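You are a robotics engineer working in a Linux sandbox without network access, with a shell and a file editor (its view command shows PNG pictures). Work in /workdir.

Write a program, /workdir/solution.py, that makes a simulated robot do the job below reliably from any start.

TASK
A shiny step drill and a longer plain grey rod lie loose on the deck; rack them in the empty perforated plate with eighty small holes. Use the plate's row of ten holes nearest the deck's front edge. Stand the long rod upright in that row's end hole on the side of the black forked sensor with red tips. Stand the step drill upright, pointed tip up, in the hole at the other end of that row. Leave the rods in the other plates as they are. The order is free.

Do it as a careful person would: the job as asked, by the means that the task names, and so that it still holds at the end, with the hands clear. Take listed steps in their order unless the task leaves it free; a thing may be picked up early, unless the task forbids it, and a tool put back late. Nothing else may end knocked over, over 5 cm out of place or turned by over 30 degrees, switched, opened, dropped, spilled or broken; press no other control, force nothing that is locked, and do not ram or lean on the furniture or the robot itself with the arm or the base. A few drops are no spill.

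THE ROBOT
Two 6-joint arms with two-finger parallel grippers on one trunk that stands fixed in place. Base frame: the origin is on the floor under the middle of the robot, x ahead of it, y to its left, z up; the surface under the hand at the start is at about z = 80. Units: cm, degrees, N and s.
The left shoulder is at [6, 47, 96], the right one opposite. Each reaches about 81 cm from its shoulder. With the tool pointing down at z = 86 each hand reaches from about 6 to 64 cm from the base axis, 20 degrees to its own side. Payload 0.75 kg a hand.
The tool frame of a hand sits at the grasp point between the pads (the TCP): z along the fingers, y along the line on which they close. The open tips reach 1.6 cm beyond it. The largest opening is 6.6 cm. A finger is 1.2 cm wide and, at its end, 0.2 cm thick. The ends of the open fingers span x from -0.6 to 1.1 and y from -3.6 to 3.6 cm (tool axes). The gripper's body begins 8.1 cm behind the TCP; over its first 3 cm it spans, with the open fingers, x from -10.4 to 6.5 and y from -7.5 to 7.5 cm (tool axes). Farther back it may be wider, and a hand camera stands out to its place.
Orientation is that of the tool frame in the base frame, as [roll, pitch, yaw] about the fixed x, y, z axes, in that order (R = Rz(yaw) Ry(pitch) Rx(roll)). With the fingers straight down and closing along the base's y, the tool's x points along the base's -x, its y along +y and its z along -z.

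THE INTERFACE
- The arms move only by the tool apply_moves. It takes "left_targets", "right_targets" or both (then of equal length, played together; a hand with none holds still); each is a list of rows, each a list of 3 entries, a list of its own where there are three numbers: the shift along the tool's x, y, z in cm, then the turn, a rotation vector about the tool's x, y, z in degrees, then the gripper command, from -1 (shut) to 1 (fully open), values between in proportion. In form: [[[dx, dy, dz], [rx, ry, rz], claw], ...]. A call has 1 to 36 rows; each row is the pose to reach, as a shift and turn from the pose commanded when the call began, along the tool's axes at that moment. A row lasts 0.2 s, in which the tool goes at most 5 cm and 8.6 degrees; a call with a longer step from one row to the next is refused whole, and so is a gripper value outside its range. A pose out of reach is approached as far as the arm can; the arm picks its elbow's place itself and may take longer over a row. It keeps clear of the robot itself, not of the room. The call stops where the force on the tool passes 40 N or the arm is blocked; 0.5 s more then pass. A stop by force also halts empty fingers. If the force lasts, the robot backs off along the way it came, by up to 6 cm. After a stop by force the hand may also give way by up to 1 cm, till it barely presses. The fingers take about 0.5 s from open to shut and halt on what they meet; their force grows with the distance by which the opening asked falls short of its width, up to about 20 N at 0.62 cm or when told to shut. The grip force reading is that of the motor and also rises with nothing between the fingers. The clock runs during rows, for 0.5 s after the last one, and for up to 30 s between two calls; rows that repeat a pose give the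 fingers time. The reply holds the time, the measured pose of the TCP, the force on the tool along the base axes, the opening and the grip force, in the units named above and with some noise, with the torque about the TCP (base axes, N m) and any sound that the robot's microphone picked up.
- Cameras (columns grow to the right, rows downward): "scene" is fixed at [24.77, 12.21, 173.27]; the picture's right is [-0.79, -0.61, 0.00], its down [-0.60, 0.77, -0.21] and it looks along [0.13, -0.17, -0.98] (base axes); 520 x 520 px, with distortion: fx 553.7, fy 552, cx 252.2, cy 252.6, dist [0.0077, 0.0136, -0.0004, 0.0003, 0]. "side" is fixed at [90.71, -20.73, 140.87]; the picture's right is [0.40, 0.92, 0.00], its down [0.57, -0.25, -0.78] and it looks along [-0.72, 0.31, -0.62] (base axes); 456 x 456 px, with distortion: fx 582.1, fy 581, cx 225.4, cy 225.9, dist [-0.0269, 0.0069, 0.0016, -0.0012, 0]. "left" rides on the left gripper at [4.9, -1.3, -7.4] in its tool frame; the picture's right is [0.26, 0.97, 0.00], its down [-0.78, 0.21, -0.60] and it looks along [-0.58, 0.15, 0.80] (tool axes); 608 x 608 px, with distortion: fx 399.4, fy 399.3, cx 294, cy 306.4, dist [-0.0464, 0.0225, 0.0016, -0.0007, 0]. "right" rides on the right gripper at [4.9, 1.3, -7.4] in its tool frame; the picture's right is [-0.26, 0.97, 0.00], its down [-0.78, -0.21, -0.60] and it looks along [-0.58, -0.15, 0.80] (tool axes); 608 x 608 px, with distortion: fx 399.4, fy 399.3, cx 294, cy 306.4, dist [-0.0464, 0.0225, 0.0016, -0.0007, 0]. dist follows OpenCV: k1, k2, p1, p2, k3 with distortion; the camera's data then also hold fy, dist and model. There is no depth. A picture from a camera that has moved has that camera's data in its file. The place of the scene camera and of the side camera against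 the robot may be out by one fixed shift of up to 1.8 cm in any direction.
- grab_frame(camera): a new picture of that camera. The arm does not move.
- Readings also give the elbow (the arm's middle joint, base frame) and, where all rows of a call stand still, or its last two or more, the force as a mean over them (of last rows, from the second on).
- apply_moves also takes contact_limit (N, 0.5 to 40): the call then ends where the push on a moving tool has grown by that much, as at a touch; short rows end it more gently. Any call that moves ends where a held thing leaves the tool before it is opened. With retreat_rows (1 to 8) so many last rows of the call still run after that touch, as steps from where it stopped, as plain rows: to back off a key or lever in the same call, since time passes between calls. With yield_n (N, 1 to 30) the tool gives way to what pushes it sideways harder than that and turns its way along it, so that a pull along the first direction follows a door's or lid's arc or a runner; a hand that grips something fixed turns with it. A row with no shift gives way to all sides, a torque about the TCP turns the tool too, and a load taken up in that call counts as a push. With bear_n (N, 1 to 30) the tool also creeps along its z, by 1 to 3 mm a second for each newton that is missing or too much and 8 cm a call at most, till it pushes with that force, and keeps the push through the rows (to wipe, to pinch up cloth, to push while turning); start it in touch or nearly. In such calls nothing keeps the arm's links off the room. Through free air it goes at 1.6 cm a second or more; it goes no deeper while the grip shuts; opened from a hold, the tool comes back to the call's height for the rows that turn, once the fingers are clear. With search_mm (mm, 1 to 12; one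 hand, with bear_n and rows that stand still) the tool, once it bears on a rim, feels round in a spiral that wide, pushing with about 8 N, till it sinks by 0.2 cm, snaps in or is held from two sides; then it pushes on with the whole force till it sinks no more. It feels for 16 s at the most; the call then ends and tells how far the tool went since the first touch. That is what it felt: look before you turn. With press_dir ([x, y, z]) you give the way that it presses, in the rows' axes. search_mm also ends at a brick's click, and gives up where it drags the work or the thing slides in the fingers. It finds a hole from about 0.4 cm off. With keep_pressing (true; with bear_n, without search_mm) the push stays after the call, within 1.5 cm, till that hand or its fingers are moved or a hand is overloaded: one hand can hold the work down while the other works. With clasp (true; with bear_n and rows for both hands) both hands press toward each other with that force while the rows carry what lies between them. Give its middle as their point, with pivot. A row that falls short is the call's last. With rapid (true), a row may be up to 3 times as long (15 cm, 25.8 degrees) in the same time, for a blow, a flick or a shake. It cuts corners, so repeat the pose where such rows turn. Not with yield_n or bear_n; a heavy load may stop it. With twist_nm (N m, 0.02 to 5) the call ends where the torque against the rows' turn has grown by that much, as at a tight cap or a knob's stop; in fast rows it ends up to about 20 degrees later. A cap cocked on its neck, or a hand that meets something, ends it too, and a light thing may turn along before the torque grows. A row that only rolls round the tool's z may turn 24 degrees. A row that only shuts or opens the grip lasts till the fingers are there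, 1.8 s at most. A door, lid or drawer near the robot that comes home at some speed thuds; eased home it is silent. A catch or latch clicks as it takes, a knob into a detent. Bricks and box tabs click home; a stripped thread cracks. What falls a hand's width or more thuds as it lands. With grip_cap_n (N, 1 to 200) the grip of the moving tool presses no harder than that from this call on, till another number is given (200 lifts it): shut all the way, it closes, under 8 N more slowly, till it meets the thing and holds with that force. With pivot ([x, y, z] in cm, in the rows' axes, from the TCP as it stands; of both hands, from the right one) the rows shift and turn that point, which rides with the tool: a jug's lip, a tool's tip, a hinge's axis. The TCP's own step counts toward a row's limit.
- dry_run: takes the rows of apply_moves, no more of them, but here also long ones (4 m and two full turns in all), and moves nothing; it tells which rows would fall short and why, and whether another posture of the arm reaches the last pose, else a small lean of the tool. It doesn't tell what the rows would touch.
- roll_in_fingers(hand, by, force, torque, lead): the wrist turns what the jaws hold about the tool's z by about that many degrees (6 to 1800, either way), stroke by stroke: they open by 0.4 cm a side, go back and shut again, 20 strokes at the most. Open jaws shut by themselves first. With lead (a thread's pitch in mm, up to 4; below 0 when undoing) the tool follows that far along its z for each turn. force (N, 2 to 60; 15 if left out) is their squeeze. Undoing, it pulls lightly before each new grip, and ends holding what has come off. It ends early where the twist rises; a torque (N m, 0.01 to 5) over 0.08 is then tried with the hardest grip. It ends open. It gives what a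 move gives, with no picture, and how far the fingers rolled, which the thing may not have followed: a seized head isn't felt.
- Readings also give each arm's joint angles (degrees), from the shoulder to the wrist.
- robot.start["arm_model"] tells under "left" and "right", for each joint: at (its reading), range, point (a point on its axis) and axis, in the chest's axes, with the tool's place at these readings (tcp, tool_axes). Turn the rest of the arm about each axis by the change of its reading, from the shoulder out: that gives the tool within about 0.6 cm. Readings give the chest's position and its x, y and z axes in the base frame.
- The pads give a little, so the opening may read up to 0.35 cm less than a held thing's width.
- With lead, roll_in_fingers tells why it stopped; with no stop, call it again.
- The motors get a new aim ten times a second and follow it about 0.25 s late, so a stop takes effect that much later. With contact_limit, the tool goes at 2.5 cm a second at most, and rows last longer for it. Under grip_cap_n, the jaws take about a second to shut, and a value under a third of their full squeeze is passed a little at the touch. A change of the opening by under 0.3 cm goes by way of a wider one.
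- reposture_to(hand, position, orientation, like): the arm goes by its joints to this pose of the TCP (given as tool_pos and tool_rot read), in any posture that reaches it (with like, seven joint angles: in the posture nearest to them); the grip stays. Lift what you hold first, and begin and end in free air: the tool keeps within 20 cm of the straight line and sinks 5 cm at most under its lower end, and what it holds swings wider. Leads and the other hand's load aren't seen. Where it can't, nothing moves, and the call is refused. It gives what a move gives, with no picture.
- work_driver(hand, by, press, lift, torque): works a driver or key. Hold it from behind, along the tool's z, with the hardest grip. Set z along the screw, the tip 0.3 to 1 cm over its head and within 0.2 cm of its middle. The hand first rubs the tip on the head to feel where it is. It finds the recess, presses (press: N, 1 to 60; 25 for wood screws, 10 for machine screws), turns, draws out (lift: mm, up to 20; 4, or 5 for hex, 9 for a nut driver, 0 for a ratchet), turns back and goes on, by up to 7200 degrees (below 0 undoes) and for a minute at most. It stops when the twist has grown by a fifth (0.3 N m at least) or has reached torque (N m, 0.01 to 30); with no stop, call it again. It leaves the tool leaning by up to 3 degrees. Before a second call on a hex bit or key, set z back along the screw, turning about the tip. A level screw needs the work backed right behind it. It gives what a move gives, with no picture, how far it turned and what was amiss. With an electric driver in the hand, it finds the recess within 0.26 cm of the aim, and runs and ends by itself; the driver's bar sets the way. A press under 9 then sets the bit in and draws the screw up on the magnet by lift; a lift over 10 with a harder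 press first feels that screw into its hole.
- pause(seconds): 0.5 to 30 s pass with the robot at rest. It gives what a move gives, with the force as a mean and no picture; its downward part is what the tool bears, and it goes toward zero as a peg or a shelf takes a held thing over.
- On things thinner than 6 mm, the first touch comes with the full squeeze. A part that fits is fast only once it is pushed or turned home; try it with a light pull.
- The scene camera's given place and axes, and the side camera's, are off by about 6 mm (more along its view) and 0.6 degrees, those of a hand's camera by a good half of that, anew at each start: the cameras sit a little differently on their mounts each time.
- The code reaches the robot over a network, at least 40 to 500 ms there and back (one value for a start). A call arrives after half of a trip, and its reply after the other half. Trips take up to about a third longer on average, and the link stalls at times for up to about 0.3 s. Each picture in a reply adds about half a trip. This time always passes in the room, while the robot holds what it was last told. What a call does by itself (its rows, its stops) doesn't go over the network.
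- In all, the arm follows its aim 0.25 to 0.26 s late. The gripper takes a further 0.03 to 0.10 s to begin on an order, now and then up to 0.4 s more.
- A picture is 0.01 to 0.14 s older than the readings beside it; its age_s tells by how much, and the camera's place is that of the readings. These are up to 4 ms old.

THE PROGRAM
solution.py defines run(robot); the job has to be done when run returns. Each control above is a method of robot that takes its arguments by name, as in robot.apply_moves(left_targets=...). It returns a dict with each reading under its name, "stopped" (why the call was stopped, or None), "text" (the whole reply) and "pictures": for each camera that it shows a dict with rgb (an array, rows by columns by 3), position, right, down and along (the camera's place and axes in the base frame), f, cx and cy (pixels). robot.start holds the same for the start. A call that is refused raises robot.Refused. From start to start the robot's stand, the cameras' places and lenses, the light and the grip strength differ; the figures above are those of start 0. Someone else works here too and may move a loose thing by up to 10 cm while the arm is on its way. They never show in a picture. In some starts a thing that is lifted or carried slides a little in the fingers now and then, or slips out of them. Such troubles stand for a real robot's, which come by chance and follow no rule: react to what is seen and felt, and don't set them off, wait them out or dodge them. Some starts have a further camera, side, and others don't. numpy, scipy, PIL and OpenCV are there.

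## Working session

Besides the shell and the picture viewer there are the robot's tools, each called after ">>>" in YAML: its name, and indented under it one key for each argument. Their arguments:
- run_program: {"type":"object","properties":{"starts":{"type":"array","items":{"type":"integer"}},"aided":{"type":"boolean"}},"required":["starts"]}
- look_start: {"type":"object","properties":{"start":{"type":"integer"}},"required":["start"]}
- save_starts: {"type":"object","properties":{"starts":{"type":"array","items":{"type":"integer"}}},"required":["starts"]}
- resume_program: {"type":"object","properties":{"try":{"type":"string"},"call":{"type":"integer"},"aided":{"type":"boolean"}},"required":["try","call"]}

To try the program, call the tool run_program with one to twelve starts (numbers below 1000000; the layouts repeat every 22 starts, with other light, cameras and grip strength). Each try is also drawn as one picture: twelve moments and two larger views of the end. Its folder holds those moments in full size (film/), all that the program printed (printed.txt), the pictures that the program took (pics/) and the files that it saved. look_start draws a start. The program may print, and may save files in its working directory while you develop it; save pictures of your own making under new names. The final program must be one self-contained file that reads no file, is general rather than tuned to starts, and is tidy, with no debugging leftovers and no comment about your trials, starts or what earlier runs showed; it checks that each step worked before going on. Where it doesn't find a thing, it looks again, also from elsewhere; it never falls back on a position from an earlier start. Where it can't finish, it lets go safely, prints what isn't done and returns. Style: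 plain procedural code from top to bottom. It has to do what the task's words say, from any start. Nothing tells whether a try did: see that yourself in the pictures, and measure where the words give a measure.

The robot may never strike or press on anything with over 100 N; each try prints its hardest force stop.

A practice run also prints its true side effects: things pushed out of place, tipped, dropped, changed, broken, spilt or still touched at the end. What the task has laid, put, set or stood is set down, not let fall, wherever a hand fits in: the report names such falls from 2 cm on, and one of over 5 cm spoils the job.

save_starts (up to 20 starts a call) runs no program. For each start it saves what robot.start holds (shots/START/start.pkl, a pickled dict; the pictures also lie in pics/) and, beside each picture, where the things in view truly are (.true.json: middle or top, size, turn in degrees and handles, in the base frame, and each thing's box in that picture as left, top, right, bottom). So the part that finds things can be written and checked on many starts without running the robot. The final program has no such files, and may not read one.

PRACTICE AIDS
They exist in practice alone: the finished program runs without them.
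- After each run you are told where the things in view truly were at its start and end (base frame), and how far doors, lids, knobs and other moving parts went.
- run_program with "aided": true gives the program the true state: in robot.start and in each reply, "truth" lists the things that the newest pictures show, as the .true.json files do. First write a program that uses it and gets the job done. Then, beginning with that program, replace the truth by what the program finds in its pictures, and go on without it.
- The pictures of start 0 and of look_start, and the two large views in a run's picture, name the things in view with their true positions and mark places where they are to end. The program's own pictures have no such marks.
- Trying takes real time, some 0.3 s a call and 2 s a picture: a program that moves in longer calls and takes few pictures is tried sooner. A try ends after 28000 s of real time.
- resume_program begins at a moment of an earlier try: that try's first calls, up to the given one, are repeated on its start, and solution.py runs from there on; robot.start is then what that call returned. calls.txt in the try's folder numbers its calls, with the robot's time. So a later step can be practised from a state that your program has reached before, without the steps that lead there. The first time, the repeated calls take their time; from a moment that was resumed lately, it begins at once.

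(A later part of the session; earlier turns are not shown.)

View /tmp/m.png

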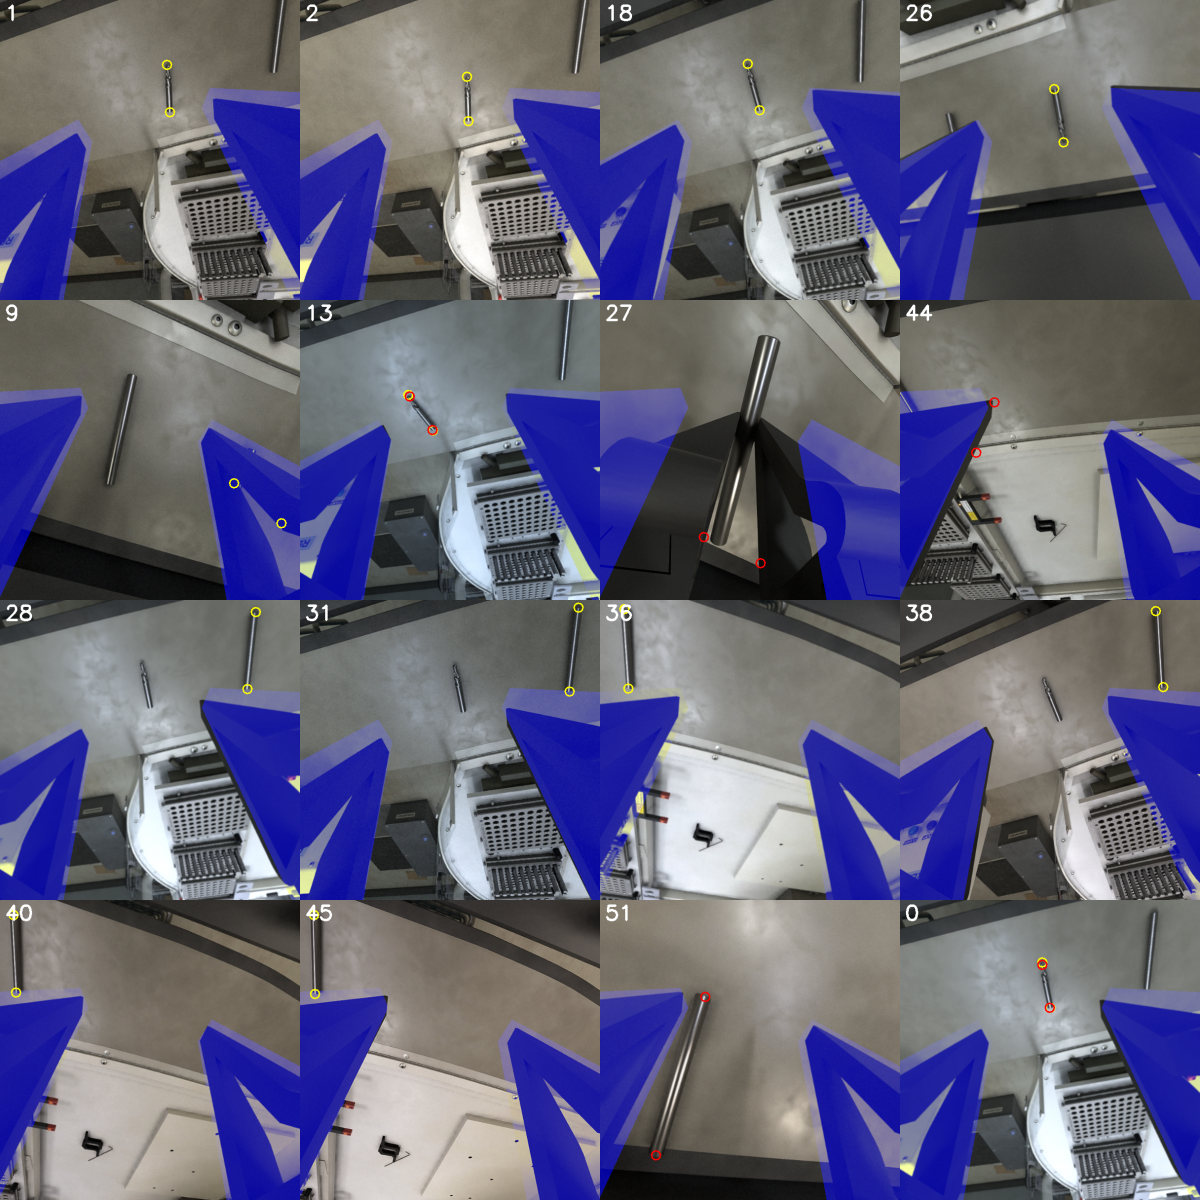

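```bash
cd /workdir; ls . src dev; wc -l src/*; cat src/a_head.py src/b_cam.py src/c_deck.py
```

```text
.:
dev
pics
runs
shots
solution.py
src
start0

dev:
base.py
brief.py
c_deck_old.py
calls.py
cases.py
core.py
dbg.py
final.py
lib.py
m1.png
m2.png
mk.sh
mont.py
p1.py
p2.py
p3.py
p4.py
plate0.py
summ.py
t1.py
t10.py
t11.py
t12.py
t13.py
t14.py
t15.py
t16.py
t17.py
t18.py
t19.py
t2.py
t20.py
t21.py
t22.py
t23.py
t24.py
t25.py
t26.py
t27.py
t28.py
t29.py
t3.py
t30.py
t31.py
t32.py
t33.py
t34.py
t35.py
t36.py
t4.py
t5.py
t6.py
t7.py
t8.py
t9.py

src:
a_head.py
b_cam.py
c_deck.py
d_arm.py
e_plate.py
f_rod.py
g_plan.py
h_find.py
i_pick.py
j_rack.py
k_job.py
   62 src/a_head.py
   60 src/b_cam.py
   83 src/c_deck.py
  125 src/d_arm.py
  155 src/e_plate.py
  130 src/f_rod.py
   74 src/g_plan.py
  103 src/h_find.py
  104 src/i_pick.py
  146 src/j_rack.py
   50 src/k_job.py
 1092 total
"""Rack the step drill and the long rod in the end holes of the empty plate's front row."""
from itertools import product

import cv2
import numpy as np
from scipy.optimize import least_squares
from scipy.spatial import cKDTree
from scipy.spatial.transform import Rotation

UP = np.array([0.0, 0.0, 1.0])
OTHER = {"left": "right", "right": "left"}
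SIDE = {"left": 1, "right": -1}

DECK_Z = 80.0
DECK_SPAN = (11.0, 36.0)
PLATE_Z = 89.0
GUARD_Z = 95.2
HOLE_DEPTH = 2.5
PITCH = np.array([1.74, 1.72])
RADIUS = 0.545
LENGTH = {"drill": 8.2, "rod": 11.8}
FOOT_TO_GRIP = {"drill": 4.9, "rod": 5.0}

PICK_LEAN = 30
TIP = 4.5
APPROACHES = {"left": (-12, -6, -18, 0, -24, -30, 10), "right": (-24, -21, -18, -15, -12, -8)}
GRIP_POINT = np.array([0.2, 0.0, 1.1])
LENS = {"left": np.array([4.9, -1.3, -7.4]), "right": np.array([4.9, 1.3, -7.4])}
OPEN_FINGERS = ([(-1, -0.29), (-0.33, -0.32), (-0.29, -0.22), (-0.86, 1), (-1, 1)],
                [(1, 0.19), (0.34, -0.16), (0.27, -0.05), (0.46, 1), (1, 1)])

S = {}


# ---------------------------------------------------------------- geometry

def unit(v):
    v = np.asarray(v, float)
    return v / np.linalg.norm(v, axis=-1, keepdims=True)


def turn(rotvec):
    return Rotation.from_rotvec(rotvec, degrees=True).as_matrix()


def turn_of(matrix):
    return Rotation.from_matrix(matrix).as_rotvec(degrees=True)


def heading(degrees):
    return np.array([np.cos(np.radians(degrees)), np.sin(np.radians(degrees)), 0.0])


def bearing(v):
    return float(np.degrees(np.arctan2(v[1], v[0])))


def leaning(azimuth, lean):
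    """Tool axes: the fingers lean from straight down toward the azimuth, camera underneath."""
    return turn([0, 0, azimuth]) @ turn([0, 180 - lean, 0])


# ---------------------------------------------------------------- cameras

def camera_of(picture):
    u, _, v = np.linalg.svd(np.array([picture["right"], picture["down"], picture["along"]], float))
    rgb = np.asarray(picture["rgb"], np.uint8)
    grey = cv2.cvtColor(rgb, cv2.COLOR_RGB2GRAY).astype(np.float32)
    return {"at": np.array(picture["position"], float), "axes": u @ v,
            "rgb": rgb, "grey": grey, "covered": np.zeros_like(grey),
            "K": np.array([[picture["f"], 0, picture["cx"]],
                           [0, picture.get("fy", picture["f"]), picture["cy"]], [0, 0, 1.0]]),
            "dist": np.array(picture.get("dist", np.zeros(5)), float)}


def project(cam, points):
    """Pixels of points; those behind or far beside the camera land outside the picture."""
    c = (np.asarray(points, float) - cam["at"]) @ cam["axes"].T
    depth = np.maximum(c[..., 2], 1e-3)
    x, y = np.clip(c[..., 0] / depth, -1.3, 1.3), np.clip(c[..., 1] / depth, -1.3, 1.3)
    k1, k2, p1, p2, k3 = cam["dist"]
    r = x * x + y * y
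    g = 1 + r * (k1 + r * (k2 + r * k3))
    K = cam["K"]
    return np.stack([K[0, 0] * (x * g + 2 * p1 * x * y + p2 * (r + 2 * x * x)) + K[0, 2],
                     K[1, 1] * (y * g + p1 * (r + 2 * y * y) + 2 * p2 * x * y) + K[1, 2]], -1)


def rays(cam, pixels):
    flat = cv2.undistortPoints(np.asarray(pixels, float).reshape(-1, 1, 2), cam["K"], cam["dist"]).reshape(-1, 2)
    return unit(np.c_[flat, np.ones(len(flat))] @ cam["axes"])


def on_level(cam, pixels, z):
    d = rays(cam, pixels)
    return cam["at"] + d * ((z - cam["at"][2]) / np.minimum(d[:, 2], -1e-3))[:, None]


def in_view(cam, pixels, border=2):
    rows, columns = cam["grey"].shape
    return ((pixels[..., 0] > border) & (pixels[..., 0] < columns - 1 - border)
            & (pixels[..., 1] > border) & (pixels[..., 1] < rows - 1 - border))


def sample(image, pixels):
    flat = pixels.reshape(-1, pixels.shape[-2], 2).astype(np.float32)
    values = cv2.remap(image, flat[..., 0], flat[..., 1], cv2.INTER_LINEAR, borderMode=cv2.BORDER_REPLICATE)
    return values.reshape(pixels.shape[:-1])


def cover_open_fingers(cam, hand):
    """Marks the two corners of a hand's picture that its open fingers fill."""
    for outline in OPEN_FINGERS:
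        corners = np.array(outline) * [SIDE[hand], 1] * np.diag(cam["K"])[:2] + cam["K"][:2, 2]
        cv2.fillConvexPoly(cam["covered"], corners.astype(np.int32), 1)


def shifted(cam, change):
    """The camera turned by change[:3] (degrees, base axes) and moved by change[3:]."""
    return dict(cam, at=cam["at"] + change[3:6], axes=cam["axes"] @ turn(change[:3]).T)


# ---------------------------------------------------------------- things lying on the deck

def deck_patch(cam, origin, along, a, b):
    """Log brightness of the level of a lying rod's axis, on a grid along and across a direction."""
    points = origin + a[:, None, None] * along + b[None, :, None] * np.cross(UP, along)
    pixels = project(cam, points)
    return np.log(sample(cam["grey"], pixels) + 10), in_view(cam, pixels) & (sample(cam["covered"], pixels) < 0.5)


def strips(cam, origin, length):
    """Middles and directions of the likeliest strips round origin that are busy across and calm all round."""
    step, half = 0.125, 256
    a = np.arange(-half, half + 1) * step
    patch, seen = deck_patch(cam, origin, heading(0), a, a)
    slopes = np.gradient(cv2.GaussianBlur(patch, (0, 0), 0.8), step)
    part, reach, found = round(0.22 * length / step), round((0.54 * length + 0.6) / step), []
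    for angle in range(0, 180, 4):
        along = heading(angle)
        rise = np.abs(along[0] * slopes[1] - along[1] * slopes[0])
        busy = np.where(seen, rise / (rise + 0.8), 0).astype(np.float32)
        busy = cv2.warpAffine(busy, cv2.getRotationMatrix2D((half, half), -angle, 1), busy.shape)
        core, flank, end = (cv2.blur(busy, size) for size in ((9, part), (5, 4 * part), (9, 7)))
        score = (np.minimum.reduce([np.roll(core, round(k * part), 0) for k in (-1.5, -0.5, 0.5, 1.5)])
                 - 0.5 * sum(np.roll(flank, k, 1) for k in (-11, 11)) - 0.3 * sum(np.roll(end, k, 0) for k in (-reach, reach)))
        for row, column in np.argwhere((score > 0.14) & (score == cv2.dilate(score, np.ones((25, 25), np.uint8)))):
            found.append((score[row, column], origin + a[row] * along + a[column] * np.cross(UP, along), along))
    best = []
    for score, middle, along in sorted(found, key=lambda strip: -strip[0]):
        if all(np.linalg.norm(middle - other) > 2.0 for other, _ in best):
            best.append((middle, along))
            S.setdefault("sc", {})[tuple(middle.round(1))] = score  #DBG
    return best


def measure_bar(cam, middle, along, length, deck):
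    """Middle, direction, length and flutes of a bar on the deck, or None if it isn't a whole, free bar."""
    step = 0.05
    a, b = np.arange(-length / 2 - 2.2, length / 2 + 2.2, step), np.arange(-1.8, 1.81, step)
    blur = max(1.0, 0.7 * np.linalg.norm(cam["at"] - middle) / cam["K"][0, 0] / step)
    body, core = np.abs(a) < length / 2 - 0.8, np.abs(b) < 0.4
    for _ in range(3):
        patch, seen = deck_patch(cam, middle, along, a, b)
        patch = cv2.GaussianBlur(patch, (0, 0), blur)
        across, lengthwise = np.abs(np.gradient(patch, axis=1)) / step, np.abs(np.gradient(patch, axis=0)) / step
        busy = cv2.blur(across, (int(2 * RADIUS / step) + 3, 1))
        slope, offset = np.polyfit(a[body], b[np.argmax(busy[body] * (np.abs(b) < 0.9), axis=1)], 1)
        middle = middle + offset * np.cross(UP, along)
        along = unit(along + slope * np.cross(UP, along))
    profile = np.maximum(across - 0.5 * lengthwise, 0.5 * across)[:, core].mean(1)
    level = np.median(profile[body])
    inside = np.flatnonzero(profile > 0.35 * level)
    stretch = max(np.split(inside, np.flatnonzero(np.diff(inside) > 0.4 / step) + 1), key=len)
    if len(stretch) < 4 / step or stretch[0] < 0.5 / step or stretch[-1] > len(a) - 0.5 / step:
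        return None
    first, last = stretch[0], stretch[-1]
    near = slice(first - 8, last + 9)
    flanks = [np.median(patch[near][:, side * b > 1.2]) for side in (-1, 1)]
    calm = np.median(across[near][:, np.abs(b) > 1.2])
    if not seen[near][:, np.abs(b) < 0.8].all() or level < max(1.0, 7 * calm) or max(flanks) < deck - 0.45:
        return None
    n = int(2.4 / step)
    flutes = [lengthwise[first + 8:first + 8 + n, core].mean(), lengthwise[last - 8 - n:last - 8, core].mean()]
    return {"middle": middle + along * (a[first] + a[last]) / 2, "to_foot": along * (1 if flutes[0] > flutes[1] else -1),
            "level": level, "calm": calm, "fl": np.ptp(flanks), "dk": max(flanks) - deck, "flu": flutes,  #DBG
            "length": a[last] - a[first], "flutes": max(flutes) / (min(flutes) + 0.03)}


def find_bar(kind, cam, plate):
    """The drill or the rod on the deck in this picture, placed by its known length; or None."""
    below = np.r_[cam["at"][:2], DECK_Z + RADIUS]
    before = (plate["corner"] - below) @ plate["axes"][0]
    deck, seen = deck_patch(cam, below, plate["axes"][0], before - np.linspace(16, 31, 30), np.arange(-20, 20, 0.5))
    if not seen.any():
        return None
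    for middle, along in strips(cam, below, LENGTH[kind]):
        on_deck = DECK_SPAN[0] < (plate["corner"] - middle) @ plate["axes"][0] < DECK_SPAN[1]
        bar = on_deck and measure_bar(cam, middle, along, LENGTH[kind], np.median(deck[seen]))
        if bar and abs(bar["length"] / LENGTH[kind] - 1) < 0.14 and (kind == "rod" or bar["flutes"] > 2.0):
            bar["sc"] = S["sc"][tuple(middle.round(1))]  #DBG
            return dict(bar, middle=cam["at"] + (bar["middle"] - cam["at"]) * LENGTH[kind] / bar["length"])
    return None
```

```bash
cd /workdir; cat src/d_arm.py src/g_plan.py src/h_find.py
```

```text
# ---------------------------------------------------------------- arms

JOINTS = [0, 1, 3, 4, 5, 6]
SLACK = np.array([0.5, 2.6, 1.2, 0.9, 0.9, 1.0])


def read_arm_models(start):
    chest = np.array(start["chest position"], float)
    for hand in OTHER:
        m = start["arm_model"][hand]
        u, _, v = np.linalg.svd(np.array(m["tool_axes"], float).T)
        S[hand] = {"at": np.array(m["at"], float)[JOINTS], "range": np.array(m["range"], float)[JOINTS],
                   "point": np.array(m["point"], float)[JOINTS] + chest, "axis": unit(np.array(m["axis"])[JOINTS]),
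                   "tcp": np.array(m["tcp"], float) + chest, "tool": u @ v, "claw": 1.0, "error": None}


def forward(hand, q):
    """Tool place, tool axes and the tool's motion (cm, degrees) for a degree of each joint."""
    arm = S[hand]
    R, t, points, axes = np.eye(3), np.zeros(3), [], []
    for step, point, axis in zip(turn((q - arm["at"])[:, None] * arm["axis"]), arm["point"], arm["axis"]):
        points.append(R @ point + t)
        axes.append(R @ axis)
        t, R = t + R @ (point - step @ point), R @ step
    p = R @ arm["tcp"] + t
    return p, R @ arm["tool"], np.c_[np.radians(np.cross(axes, p - np.array(points))), axes].T


def inverse(hand, p, R, seed=None):
    """Joint angles with the elbow and wrist bent the usual way, or None if there are none."""
    low, high = S[hand]["range"].T + [[4], [-4]]
    low[2], low[4] = 22, 12
    weight = np.array([1, 1, 1, 0.3, 0.3, 0.3])
    for start in ([seed] if seed is not None else []) + [[45, 25, 75, 0, 60, roll] for roll in (0, -110, 110)]:
        q = np.clip(np.array(start, float), low, high)
        for _ in range(40):
            here, axes, J = forward(hand, q)
            miss, J = weight * np.r_[p - here, turn_of(R @ axes.T)], weight[:, None] * J
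            if np.linalg.norm(miss) < 0.01:
                return q
            step = np.linalg.solve(J.T @ J + 2e-4 * np.eye(6), J.T @ miss)
            q = np.clip(q + step * min(1, 30 / np.abs(step).max()), low, high)
    return None


def pose(hand):
    now = S["now"]
    return (np.array(now[hand + "_tool_pos"], float),
            Rotation.from_euler("xyz", now[hand + "_tool_rot"], degrees=True).as_matrix())


def joints(hand):
    return np.array(S["now"][hand + "_joint angles"], float)[JOINTS]


def gap(hand):
    return float(S["now"][hand + "_finger_gap"])


def look(name):
    cam = camera_of(S["robot"].grab_frame(camera=name)["pictures"][name])
    if name in OTHER and S[name]["claw"] == 1:
        cover_open_fingers(cam, name)
    return cam


def play(hand, steps, **options):
    """One call through (shift, turn) pairs in base axes, counted from the present command."""
    R = pose(hand)[1]
    rows = [[(R.T @ shift).tolist(), (R.T @ rotvec).tolist(), S[hand]["claw"]] for shift, rotvec in steps]
    try:
        S["now"] = S["robot"].apply_moves(**{hand + "_targets": rows}, **options)
    except S["robot"].Refused as refusal:
        print("A move was refused:", refusal)
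        return False
    if S["now"]["stopped"] and "contact_limit" not in options: note("STOP " + S["now"]["stopped"][:150], hand)  #DBG
    return S["now"]["stopped"] is None


def nudge(hand, shift, rotvec=(0, 0, 0), speed=2.0, **options):
    shift, rotvec = np.array(shift, float), np.array(rotvec, float)
    n = int(np.clip(np.ceil(max(np.linalg.norm(shift) / speed, np.linalg.norm(rotvec) / 5)), 1, 35))
    return play(hand, [(shift * k / n, rotvec * k / n) for k in [*range(1, n + 1), n]], **options)


def set_claw(hand, opening):
    claw = float(np.clip(opening / 3.3 - 1, -1, 1))
    if claw != S[hand]["claw"]:
        S[hand]["claw"] = claw
        play(hand, [(np.zeros(3), np.zeros(3))] * 4)


def travel(hand, p, R, speed=2.5):
    """Straight to a pose, the wrist turning as its joints run evenly; tells whether it got there."""
    q0 = joints(hand)
    q1 = inverse(hand, p, R, q0)
    if q1 is None:
        return False
    p0 = pose(hand)[0]
    n = int(np.ceil(max(np.linalg.norm(p - p0) / speed, np.linalg.norm(q1 - q0) / 6.5, 2)))
    places = [p0 + (p - p0) * k / n for k in range(n + 1)]
    axes = [forward(hand, q0 + (q1 - q0) * k / n)[1] for k in range(n + 1)]
    for first in range(0, n, 18):
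        steps = [(places[k] - places[first], turn_of(axes[k] @ axes[first].T))
                 for k in range(first + 1, min(first + 18, n) + 1)]
        if not play(hand, fine_enough(steps)):
            return False
    here, now = pose(hand)
    miss, twist = p - here, turn_of(R @ now.T)
    if np.linalg.norm(miss) > 1.0 or np.linalg.norm(twist) > 3:
        nudge(hand, 0.7 * miss, 0.7 * twist)
    return np.linalg.norm(p - pose(hand)[0]) < 2.0


def fine_enough(steps):
    """The same way with a row put in wherever one would be too long."""
    rows, last = [], (np.zeros(3), np.zeros(3))
    for shift, rotvec in steps:
        if np.linalg.norm(turn_of(turn(rotvec) @ turn(last[1]).T)) > 8.3:
            rows.append(((shift + last[0]) / 2, (rotvec + last[1]) / 2))
        last = (shift, rotvec)
        rows.append(last)
    return rows


# ---------------------------------------------------------------- room for the hands

def hull_points():
    boxes = [(-1.2, 1.6, 4.4, -4, -1.5), (-2.7, 2.7, 5.5, -7.5, -4), (-2.2, 2.2, 7.5, -10, -7.5),
             (2.7, 6.5, 2.8, -10, -7.3), (-10.4, 0, 2.8, -15, -9.9), (-3.5, 3.5, 3.5, -22, -10)]
    return np.array([(x, y, z) for x0, x1, half, z0, z1 in boxes
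                     for x in np.linspace(x0, x1, 4) for y in np.linspace(-half, half, 7) for z in np.linspace(z0, z1, 4)])


HULL = hull_points()
TIPS = np.array([(0.3, y, z) for y in (-3.6, 0, 3.6) for z in (0, 1.6)])


def headroom(plate, p, R):
    """Least height of the gripper's body over the robot's stand, the deck, the machine and its guard."""
    points = p + HULL @ R.T
    ahead, aside, _ = plate["axes"] @ (points - plate["corner"]).T
    ground = np.select([(ahead > -9.5) & (aside < -4.0), ahead > -5, ahead > -7.5, ahead > -13, points[:, 0] < 18],
                       [GUARD_Z, PLATE_Z, 86.0, DECK_Z + 1.2, 83.0], DECK_Z)
    return float((points[:, 2] - ground).min())


def apart(first, second):
    """Least distance between two grippers at these poses."""
    a, b = (p + np.r_[HULL, TIPS] @ R.T for p, R in (first, second))
    return float(cKDTree(a).query(b)[0].min())


def easy(hand, p, R, elbow, wrist):
    """Whether the arm reaches a pose without being stretched out or having its wrist straight."""
    q = inverse(hand, p, R)
    return q is not None and q[2] > elbow and q[4] > wrist


def picking(point, toward, lean):
    """The pose that grips a lying rod at point, the fingers leaning along it, camera on top."""
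    R = leaning(bearing(toward) + 180, -lean)
    return point - R @ GRIP_POINT, R


def can_pick(hand, plate, point, toward, lean):
    p, R = picking(np.r_[point[:2], DECK_Z + RADIUS], toward, lean)
    return headroom(plate, p, R) > 1.0 and all(easy(hand, p + height * UP, R, 26, 14) for height in (0, 11))


def racking(hole, azimuth, height, tip=0):
    """The pose that holds a rod upright, or tipped forward, with its grip so high above the hole."""
    R = leaning(azimuth, 90 - PICK_LEAN - tip)
    return hole + height * UP - R @ GRIP_POINT, R


def watching(hand, target, azimuth, lean, distance):
    """The pose whose camera sees the target just beyond the finger tips."""
    R = leaning(azimuth, lean)
    return target - distance * R @ unit([0, 0, 3] - LENS[hand]) - R @ LENS[hand], R


def stations(hand, plate):
    """The holding hand's azimuth at its hole and a pose for the other hand to watch from the side."""
    hole, other = end_hole(plate, hand), OTHER[hand]
    for azimuth in bearing(plate["axes"][0]) + np.array(APPROACHES[hand]):
        poses = [racking(hole, azimuth, height, TIP) for height in (2.5, 5.5, 8)]
        if not all(easy(hand, p, R, 30, 20) for p, R in poses):
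            continue
        poses += [(poses[2][0] - back * heading(azimuth), poses[2][1]) for back in (6, 12, 20)]
        for angle in (65, 58, 72, 50, 43):
            for lean, distance in ((40, 24), (42, 26), (45, 29), (48, 32)):
                watch = watching(other, hole + 1.5 * UP, azimuth + SIDE[hand] * angle, lean, distance)
                if (easy(other, *watch, 30, 20) and headroom(plate, *watch) > 2.5
                        and min(apart(watch, held) for held in poses) > 4.0):
                    return azimuth, watch
    return None, None


# ---------------------------------------------------------------- looking for things

def park(hand):
    """Back and to the side, fingers down."""
    p = np.array([28, 32 * SIDE[hand], 108.0])
    if np.linalg.norm(pose(hand)[0] - p) > 3:
        travel(hand, p, leaning(-20 * SIDE[hand], 0), 3.5)


def go_to_any(hand, poses):
    """To the first of these poses that is easy to reach; tells whether there was one."""
    for p, R in poses:
        if easy(hand, p, R, 28, 14):
            park(OTHER[hand])
            set_claw(hand, 6.6)
            travel(hand, p, R, 3.5)
            return True
    return False


def views_of_machine():
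    """Pictures that may show the plate: the first ones, then new ones from elsewhere."""
    first = S["robot"].start["pictures"]
    fixed = [name for name in ("scene", "side") if name in first]
    for name in fixed + list(OTHER):
        yield camera_of(first[name])
    for hand in OTHER:
        park(hand)
    for name in fixed:
        yield look(name)
    for hand, spots in (("right", (-2, -9, -16, -24)), ("left", (5, 12, 19, 26))):
        for y in spots:
            poses = (watching(hand, np.array([62, y, PLATE_Z]), -SIDE[hand] * azimuth, lean, 38)
                     for lean, azimuth in product((12, 24), (0, 20, 40)))
            if go_to_any(hand, poses):
                yield look(hand)
        park(hand)


def red_tips_side(cams, plate):
    """The side of the plate on which the sensor's red tips show, or None."""
    votes = {"left": 0, "right": 0}
    for cam in cams:
        rgb = cam["rgb"].astype(float)
        red = (rgb[..., 0] > 1.45 * rgb[..., 1:].max(-1) + 12).astype(np.uint8)
        _, _, stats, middles = cv2.connectedComponentsWithStats(red)
        for middle in middles[1:][stats[1:, cv2.CC_STAT_AREA] >= 12]:
            ahead, aside, _ = plate["axes"] @ (on_level(cam, middle, PLATE_Z - HOLE_DEPTH)[0] - hole_at(plate, (3.5, 4.5)))
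            if abs(ahead) < 13 and 11 < abs(aside) < 27:
                votes["left" if aside > 0 else "right"] += 1
    side = max(votes, key=votes.get)
    return side if votes[side] >= votes[OTHER[side]] + 2 else None


def find_plate():
    """The empty plate and the side of it that the sensor is on; None for what isn't found."""
    cams, plate, side = [], None, None
    for cam in views_of_machine():
        cams.append(cam)
        plate = plate or empty_plate(cam)
        side = plate and red_tips_side(cams, plate)
        if side:
            break
    return plate, side


def look_closer(plate):
    """Corrects the plate's place by a near view: a hand's camera is placed more truly than a fixed one."""
    for hand in OTHER:
        watch = stations(OTHER[hand], plate)[1]
        if watch and go_to_any(hand, [watch]):
            cam = look(hand)
            true = located(cam, plate, 2.5)
            note("closer %s %s" % (hand, true and (true["at"] - cam["at"], true["matched"], round(true["margin"], 1))))  #DBG
            if true:
                plate["corner"] = plate["corner"] - 0.8 * (true["at"] - cam["at"]) * [1, 1, 0]
                return


def lying(kind, hand):
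    """The drill or the rod as this hand's camera shows it on the deck, placed by its known length."""
    set_claw(hand, 6.6)
    cam = look(hand)
    bars = [bar for bar in bars_on_deck(cam)
            if abs(bar["length"] / LENGTH[kind] - 1) < 0.15 and (kind == "rod" or bar["flutes"] > 1.6)]
    if not bars:
        return None
    bar = max(bars, key=lambda bar: bar["contrast"])
    return dict(bar, middle=cam["at"] + (bar["middle"] - cam["at"]) * LENGTH[kind] / bar["length"])


def search_deck(kind, hand, plate):
    """Looks down on the deck from one place after another, first with this hand, then with the other."""
    middle = hole_at(plate, (0, 4.5))[1]
    for seeker, x, aside in product((hand, OTHER[hand]), (31, 38, 24), (9, 20, 31, -2, -13, -24)):
        spot = np.array([x, middle + SIDE[hand] * aside, DECK_Z + 22])
        poses = (picking(spot, heading(-SIDE[seeker] * azimuth), lean) for azimuth, lean in product((0, 25, 50), (30, 42)))
        bar = go_to_any(seeker, poses) and lying(kind, seeker)
        if bar:
            return bar
    return None
```

```bash
cd /workdir; cat src/i_pick.py src/j_rack.py src/k_job.py; cat dev/mk.sh dev/dbg.py
```

```text
# ---------------------------------------------------------------- picking up and laying down

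def holding(hand):
    return S[hand]["claw"] == -1 and 0.5 < gap(hand) < 1.4


def touch_deck(hand, z):
    """Down till the fingers touch, at about z; the push that ends it lies above the joints' friction."""
    for limit in (11, 15):
        nudge(hand, (z - 3.6 - pose(hand)[0][2]) * UP, speed=0.25, contact_limit=limit)
        note("touch %.2f" % (pose(hand)[0][2] - z), hand)  #DBG
        if pose(hand)[0][2] < z + 0.9:
            break


def pick_up(kind, hand, plate, middle, toward, lean, offset):
    """Grips the piece so far toward one end from its middle and lifts it; tells whether it is held."""
    set_claw(hand, 6.6)
    height = 11
    for _ in range(8):
        p, R = picking(middle + offset * toward, toward, lean)
        travel(hand, p + height * UP, R)
        bar = lying(kind, hand)
        note("pick look %d %s" % (height, bar and (bar["middle"], round(bearing(bar["to_foot"])), "L%.1f f%.1f" % (bar["length"], bar["flutes"]))))  #DBG
        if bar is None and height < 20:
            height = 20
            continue
        if bar is None or (kind == "drill" and offset and bar["to_foot"] @ toward < 0):
            return False
        along = bar["to_foot"] * np.sign(bar["to_foot"] @ toward)
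        moved = np.linalg.norm(bar["middle"] - middle) + 8 * np.linalg.norm(along - toward)
        middle, toward = bar["middle"], along
        if height == 4 and moved < 2:
            break
        if moved > 4 and not can_pick(hand, plate, middle + offset * toward, toward, lean):
            return False
        height = 11 if moved > 6 else 4
    else:
        return False
    p, R = picking(middle + offset * toward, toward, lean)
    set_claw(hand, 3.6)
    travel(hand, p + 2.0 * UP, R, 1.2)
    touch_deck(hand, p[2])
    set_claw(hand, 0)
    note("shut", hand)  #DBG
    if not holding(hand):
        set_claw(hand, 3.6)
    nudge(hand, 11 * UP, speed=1.2)
    note("lifted", hand)  #DBG
    return holding(hand)


def resting_place(plate, hand):
    """A place on the deck in front of this hand's hole."""
    return (end_hole(plate, hand) - 24.5 * plate["axes"][0]) * [1, 1, 0] + (DECK_Z + RADIUS) * UP


def lay_down(hand, point, toward, lean):
    """Lays what the hand holds on the deck and lifts the open fingers."""
    p, R = picking(point, toward, lean)
    for height, speed in ((12, 2.5), (4, 1.2)):
        if holding(hand):
            travel(hand, p + height * UP, R, speed)
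    if holding(hand):
        touch_deck(hand, p[2])
    set_claw(hand, 3.0)
    nudge(hand, 12 * UP)
    set_claw(hand, 6.6)


def lay_better(kind, hand, plate, bar):
    """Moves a piece that lies awkwardly to where this hand can take it; tells whether that could be tried."""
    place = resting_place(plate, hand)
    for mover, lean, sign, angle in product((hand, OTHER[hand]), (18, 30, 6, 42), (1, -1), (10, -10, 30, -30)):
        ahead = heading(SIDE[hand] * angle)
        if (can_pick(hand, plate, place, ahead, PICK_LEAN)
                and can_pick(mover, plate, bar["middle"], sign * bar["to_foot"], lean)
                and can_pick(mover, plate, place, (sign if kind == "drill" else 1) * ahead, lean)):
            note("lay better %s %s %s %s" % (mover, lean, sign, angle))  #DBG
            park(OTHER[mover])
            if pick_up(kind, mover, plate, bar["middle"], sign * bar["to_foot"], lean, 0):
                lay_down(mover, place, (sign if kind == "drill" else 1) * ahead, lean)
            return True
    return False


def measure_hold(kind, hand):
    """How the piece sits in the fingers, or None if it sits badly for racking."""
    cam, (p, R) = look(hand), pose(hand)
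    axis = R @ leaning(0, 90 - PICK_LEAN).T @ UP
    grips = [p + R @ (GRIP_POINT + [0, aside, 0]) for aside in (0, -0.5, 0.5)]
    rod = max((measure_rod(kind, [cam], grip - FOOT_TO_GRIP[kind] * axis, axis, grip, DECK_Z) for grip in grips),
              key=lambda rod: rod["clear"] + 0.2 * rod["ends seen"])
    note("hold %s %s free %.2f clear %.2f %s" % (R.T @ (rod["foot"] - p), R.T @ rod["axis"], rod["free"], rod["clear"], S["dbg"]))  #DBG
    if rod["clear"] > 0.35 and rod["ends seen"] and 3.9 < rod["free"] < 6.1:
        return dict(in_camera(cam, rod), kind=kind)
    return None


def in_camera(cam, rod):
    """A held piece in the axes of the holder's camera, where it stays while the hand moves."""
    return {"foot": cam["axes"] @ (rod["foot"] - cam["at"]), "axis": cam["axes"] @ rod["axis"], "free": rod["free"]}


# ---------------------------------------------------------------- racking

def true_view(hand, plate, hold=None):
    """The hand's picture with the camera's true pose, told by the plate in it or in the last one that showed it."""
    cam, arm = look(hand), S[hand]
    if hold:
        ends = project(cam, cam["at"] + (hold["foot"] + np.outer([0.5, 8], hold["axis"])) @ cam["axes"])
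        cv2.line(cam["covered"], *map(tuple, ends.astype(int).tolist()), 1, 54)
    known = arm["error"] is not None
    guess = shifted(cam, arm["error"]) if known else cam
    true = located(guess, plate, 0.5 if known else 2.0)
    if true:
        arm["error"] = np.r_[turn_of(true["axes"].T @ cam["axes"]), true["at"] - cam["at"]]
    return dict(true or guess, given=cam)


def true_point(hand, view, offset):
    """Where a point of the tool truly is, by the true pose of its camera."""
    p, R = pose(hand)
    return view["at"] + (p + R @ offset - view["given"]["at"]) @ view["given"]["axes"].T @ view["axes"]


def sight(hand, plate, hold):
    """The held piece over the plate, as both hands' cameras show it, or else as it was last measured."""
    own, side = true_view(hand, plate, hold), true_view(OTHER[hand], plate)
    foot, axis = own["at"] + hold["foot"] @ own["axes"], hold["axis"] @ own["axes"]
    rod = measure_rod(hold["kind"], [own, side], foot, axis, true_point(hand, own, GRIP_POINT), PLATE_Z)
    note_rod(hand, rod, own, side)  #DBG
    sure = rod["clear"] > 0.3 and rod["ends seen"] and all(S[name]["error"] is not None for name in OTHER)
    if sure:
        foot, axis = rod["foot"], rod["axis"]
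        hold.update(in_camera(own, rod))
    return {"foot": foot, "axis": axis, "grip": foot + hold["free"] * axis, "sure": sure,
            "tcp": true_point(hand, own, np.zeros(3))}


def come_down_to(hand, shift, rotvec):
    """A small move that ends on the way down, so that each joint trails its command alike each time."""
    J = forward(hand, joints(hand))[2]
    rising = np.linalg.solve(J, [0, 0, 1.0, 0, 0, 0])
    sense = np.r_[1, np.sign(J[2, 1]), np.sign(rising[2:])]
    goal, detour = np.r_[shift, rotvec], J @ (0.7 * rising + SLACK * sense)
    n = int(np.clip(max(np.linalg.norm(rotvec) / 3, np.linalg.norm(shift)), 3, 20))
    way = [(goal + detour) * k / n for k in range(1, n + 1)]
    way += [goal + detour * part for part in (1, 0.85, 0.7, 0.55, 0.4, 0.28, 0.17, 0.08, 0)]
    play(hand, [(step[:3], step[3:]) for step in way])


def line_up(hand, plate, hole, azimuth, hold):
    """Brings the foot just over the hole, tipped so that its low edge goes in first; the piece, or None."""
    aim, tipped = hole - 0.06 * heading(azimuth), turn(TIP * heading(azimuth + 90)) @ UP
    unsure = 0
    for step in range(10):
        rod = sight(hand, plate, hold)
        unsure += not rod["sure"]
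        if not holding(hand) or unsure > 3:
            return None
        if not rod["sure"]:
            nudge(hand, 0.4 * UP - (2.0 if S[hand]["error"] is None else 0.6) * heading(azimuth + 30 * (-1) ** step))
            continue
        miss, twist = aim - rod["foot"], np.degrees(np.cross(rod["axis"], tipped))
        off = np.linalg.norm(miss[:2])
        if off < 0.06 + 0.005 * step and np.linalg.norm(twist) < 2.2 and -1.3 < miss[2] < 0:
            return rod
        if off < 0.2 and miss[2] > 0.2:
            return rod
        if joints(hand)[2] < 28:
            twist[2] -= 4 * SIDE[hand]
        height = 0.8 if off < 0.6 and np.linalg.norm(twist) < 4 else 1.8
        come_down_to(hand, miss + height * UP + (turn(twist) - np.eye(3)) @ (rod["tcp"] - rod["foot"]), twist)
    return None


def enter(hand, plate, hole, hold, rod):
    """Lowers the foot onto the hole and bears on it lightly; the piece if its foot has gone in, else None."""
    nudge(hand, min(PLATE_Z - 0.35 - rod["foot"][2], -0.2) * UP, speed=0.3)
    for pushes in range(5):
        rod = sight(hand, plate, hold)
        depth, miss = PLATE_Z - rod["foot"][2], (hole - rod["foot"]) * [1, 1, 0]
        if not holding(hand) or np.linalg.norm(miss) > 0.17 + 0.15 * max(depth, 0):
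            return None
        if depth > 0.35:
            return rod
        if pushes >= (4 if abs(depth) > 0.1 else 2):
            break
        nudge(hand, 0.6 * miss - 0.4 * UP, speed=0.12)
    return None


def sink(hand, plate, hole, hold, rod):
    """Rights the piece by bringing the grip over the hole on the way down; tells whether it is well in."""
    depth, stalls = PLATE_Z - rod["foot"][2], 0
    for _ in range(12):
        miss = (hole - rod["grip"]) * [1, 1, 0]
        aside = np.clip(0.7 * miss, -0.25, 0.25) * (np.linalg.norm(miss) > 0.08)
        nudge(hand, aside - np.clip(HOLE_DEPTH + 0.1 - depth, 0.3, 0.55) * UP, speed=0.15)
        rod = sight(hand, plate, hold)
        reached = PLATE_Z - rod["foot"][2]
        stalls, depth = stalls + 1 if reached < depth + 0.12 else 0, reached
        note("sink %s depth %.2f" % (rod["grip"] - hole, depth), hand)  #DBG
        if depth > HOLE_DEPTH - 0.15 or stalls > (1 if depth > HOLE_DEPTH - 0.5 else 2) or not holding(hand):
            break
    return depth > 1.5


def stands(hand, plate, hole):
    """Whether both hands' cameras show an upright piece in the hole."""
    views = [true_view(name, plate) for name in (hand, OTHER[hand])]
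    clear = [find_flanks(view, hole, UP, (0.3, 2.0), (0.1, 0.15))["clear"] for view in views]
    note("stands %s" % np.round(clear, 2))  #DBG
    return min(clear) > 0.3 and np.mean(clear) > 0.5


def stand_in_hole(hand, plate, azimuth, watch, hold):
    """Carries the held piece to its hole, stands it there and lets go; tells whether it stands."""
    hole = end_hole(plate, hand)
    S["hole"], S["az"] = hole, azimuth  #DBG
    p, R = racking(hole, azimuth, hold["free"] + 3.2)
    travel(hand, p - 20 * heading(azimuth) - UP, R)
    note("staged", hand)  #DBG
    if not holding(hand):
        return False
    set_claw(OTHER[hand], 6.6)
    travel(OTHER[hand], *watch)
    rod, done = None, False
    for _ in range(5):
        if rod is None and holding(hand):
            S[hand]["error"] = S[OTHER[hand]]["error"] = None
            travel(hand, p - 6 * heading(azimuth) + 0.5 * UP, R, 1.5)
            note("hover", hand)  #DBG
        rod = line_up(hand, plate, hole, azimuth, hold) if holding(hand) else None
        entered = rod and enter(hand, plate, hole, hold, rod)
        if entered and sink(hand, plate, hole, hold, entered) and holding(hand):
            set_claw(hand, 3.0)
        if not holding(hand):
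            set_claw(hand, 4.0)
            nudge(hand, 4.5 * UP - 6 * heading(azimuth), speed=0.8)
            done = stands(hand, plate, hole)
            break
        nudge(hand, (4.5 if entered else 2.5) * UP, speed=0.5)
    here, R = pose(hand)
    travel(hand, (here - 9 * heading(azimuth)) * [1, 1, 0] + (p[2] + 4) * UP, R)
    park(OTHER[hand])
    return done


# ---------------------------------------------------------------- the job

def rack(kind, hand, plate):
    """Racks one piece in the end hole on this hand's side; returns what went wrong, or None."""
    azimuth, watch = stations(hand, plate)
    if watch is None:
        return "its hole is out of reach"
    offset = LENGTH[kind] / 2 - FOOT_TO_GRIP[kind]
    for _ in range(9):
        bar = search_deck(kind, hand, plate)
        note("%s az %.0f bar %s" % (kind, azimuth, bar and (bar["middle"], round(bearing(bar["to_foot"])))))  #DBG
        if bar is None:
            return "it is seen neither on the deck nor in its hole"
        ends = [bar["to_foot"]] if kind == "drill" else sorted([bar["to_foot"], -bar["to_foot"]], key=lambda v: -v[0])
        ends = [v for v in ends if can_pick(hand, plate, bar["middle"] + offset * v, v, PICK_LEAN)]
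        if not ends:
            if not lay_better(kind, hand, plate, bar):
                return "it lies where no hand can take it"
            continue
        park(OTHER[hand])
        if pick_up(kind, hand, plate, bar["middle"], ends[0], PICK_LEAN, offset):
            hold = measure_hold(kind, hand)
            if hold and stand_in_hole(hand, plate, azimuth, watch, hold):
                return None
            put_back(hand, plate)
    return "it would not go into its hole"


def put_back(hand, plate):
    if holding(hand):
        note("put back")  #DBG
        lay_down(hand, resting_place(plate, hand), heading(10 * SIDE[hand]), PICK_LEAN)


def run(robot):
    robot = Spy(robot)  #DBG
    S.update(robot=robot, now=robot.start)
    read_arm_models(robot.start)
    plate, side = find_plate()
    note("plate %s %s" % (plate and (plate["corner"], round(bearing(plate["axes"][0]), 1)), side))  #DBG
    if side is None:
        print("Nothing is racked: the", "sensor" if plate else "empty plate", "was not found.")
        return
    look_closer(plate)
    for kind, hand in (("drill", OTHER[side]), ("rod", side)):
        trouble = rack(kind, hand, plate)
        print(f"The {kind} is not racked: {trouble}." if trouble else f"The {kind} stands in its hole.")
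    for hand in OTHER:
        park(hand)
    dump()  #DBG
cd /workdir
cat src/[a-k]_*.py dev/dbg.py > dev/core.py
cat src/[a-k]_*.py | grep -v '#DBG' > dev/final.py
if [ "$1" = final ]; then cp dev/final.py solution.py; else cp dev/core.py solution.py; fi
python3 -c "import solution"; python3 -m pyflakes dev/final.py 2>/dev/null

import pickle, time
np.set_printoptions(precision=2,suppress=True,linewidth=170)
LOG=[]
class Spy:
    def __init__(s,r): s.r=r; s.start=r.start; s.Refused=r.Refused
    def __getattr__(s,n):
        f=getattr(s.r,n)
        def g(**k):
            r=f(**k)
            LOG.append((n,k,{a:b for a,b in r.items() if a not in ('pictures','text')})); return r
        return g
NOTES=[]
def note(text,hand=None):
    r=S['now']
    if hand: text+=' | %s F%s gap %s q%s'%(r[hand+'_tool_pos'],np.round(r[hand+'_wrist_force']).astype(int),r[hand+'_finger_gap'],np.round(joints(hand)).astype(int))
    NOTES.append('%3d %5.1f %s'%(len(LOG),r['clock'],' '.join(text.replace('array','').split()))); open('notes.txt','a').write(NOTES[-1]+'\n')
def note_rod(hand,rod,own,side):
    fw=heading(S['az']); A=np.array([fw,np.cross(UP,fw),UP])
    note('  foot %s lean %s free %.2f clear %.2f %s n%s/%s m%.0f/%.0f elbow %.0f'%(A@(rod['foot']-S['hole']),np.round(np.degrees(A@rod['axis'])[:2],1),rod['free'],rod['clear'],S.pop('dbg',''),own.get('matched'),side.get('matched'),own.get('margin',-1),side.get('margin',-1),joints(hand)[2]))
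def dump(): pickle.dump(LOG,open('log.pkl','wb'))
```

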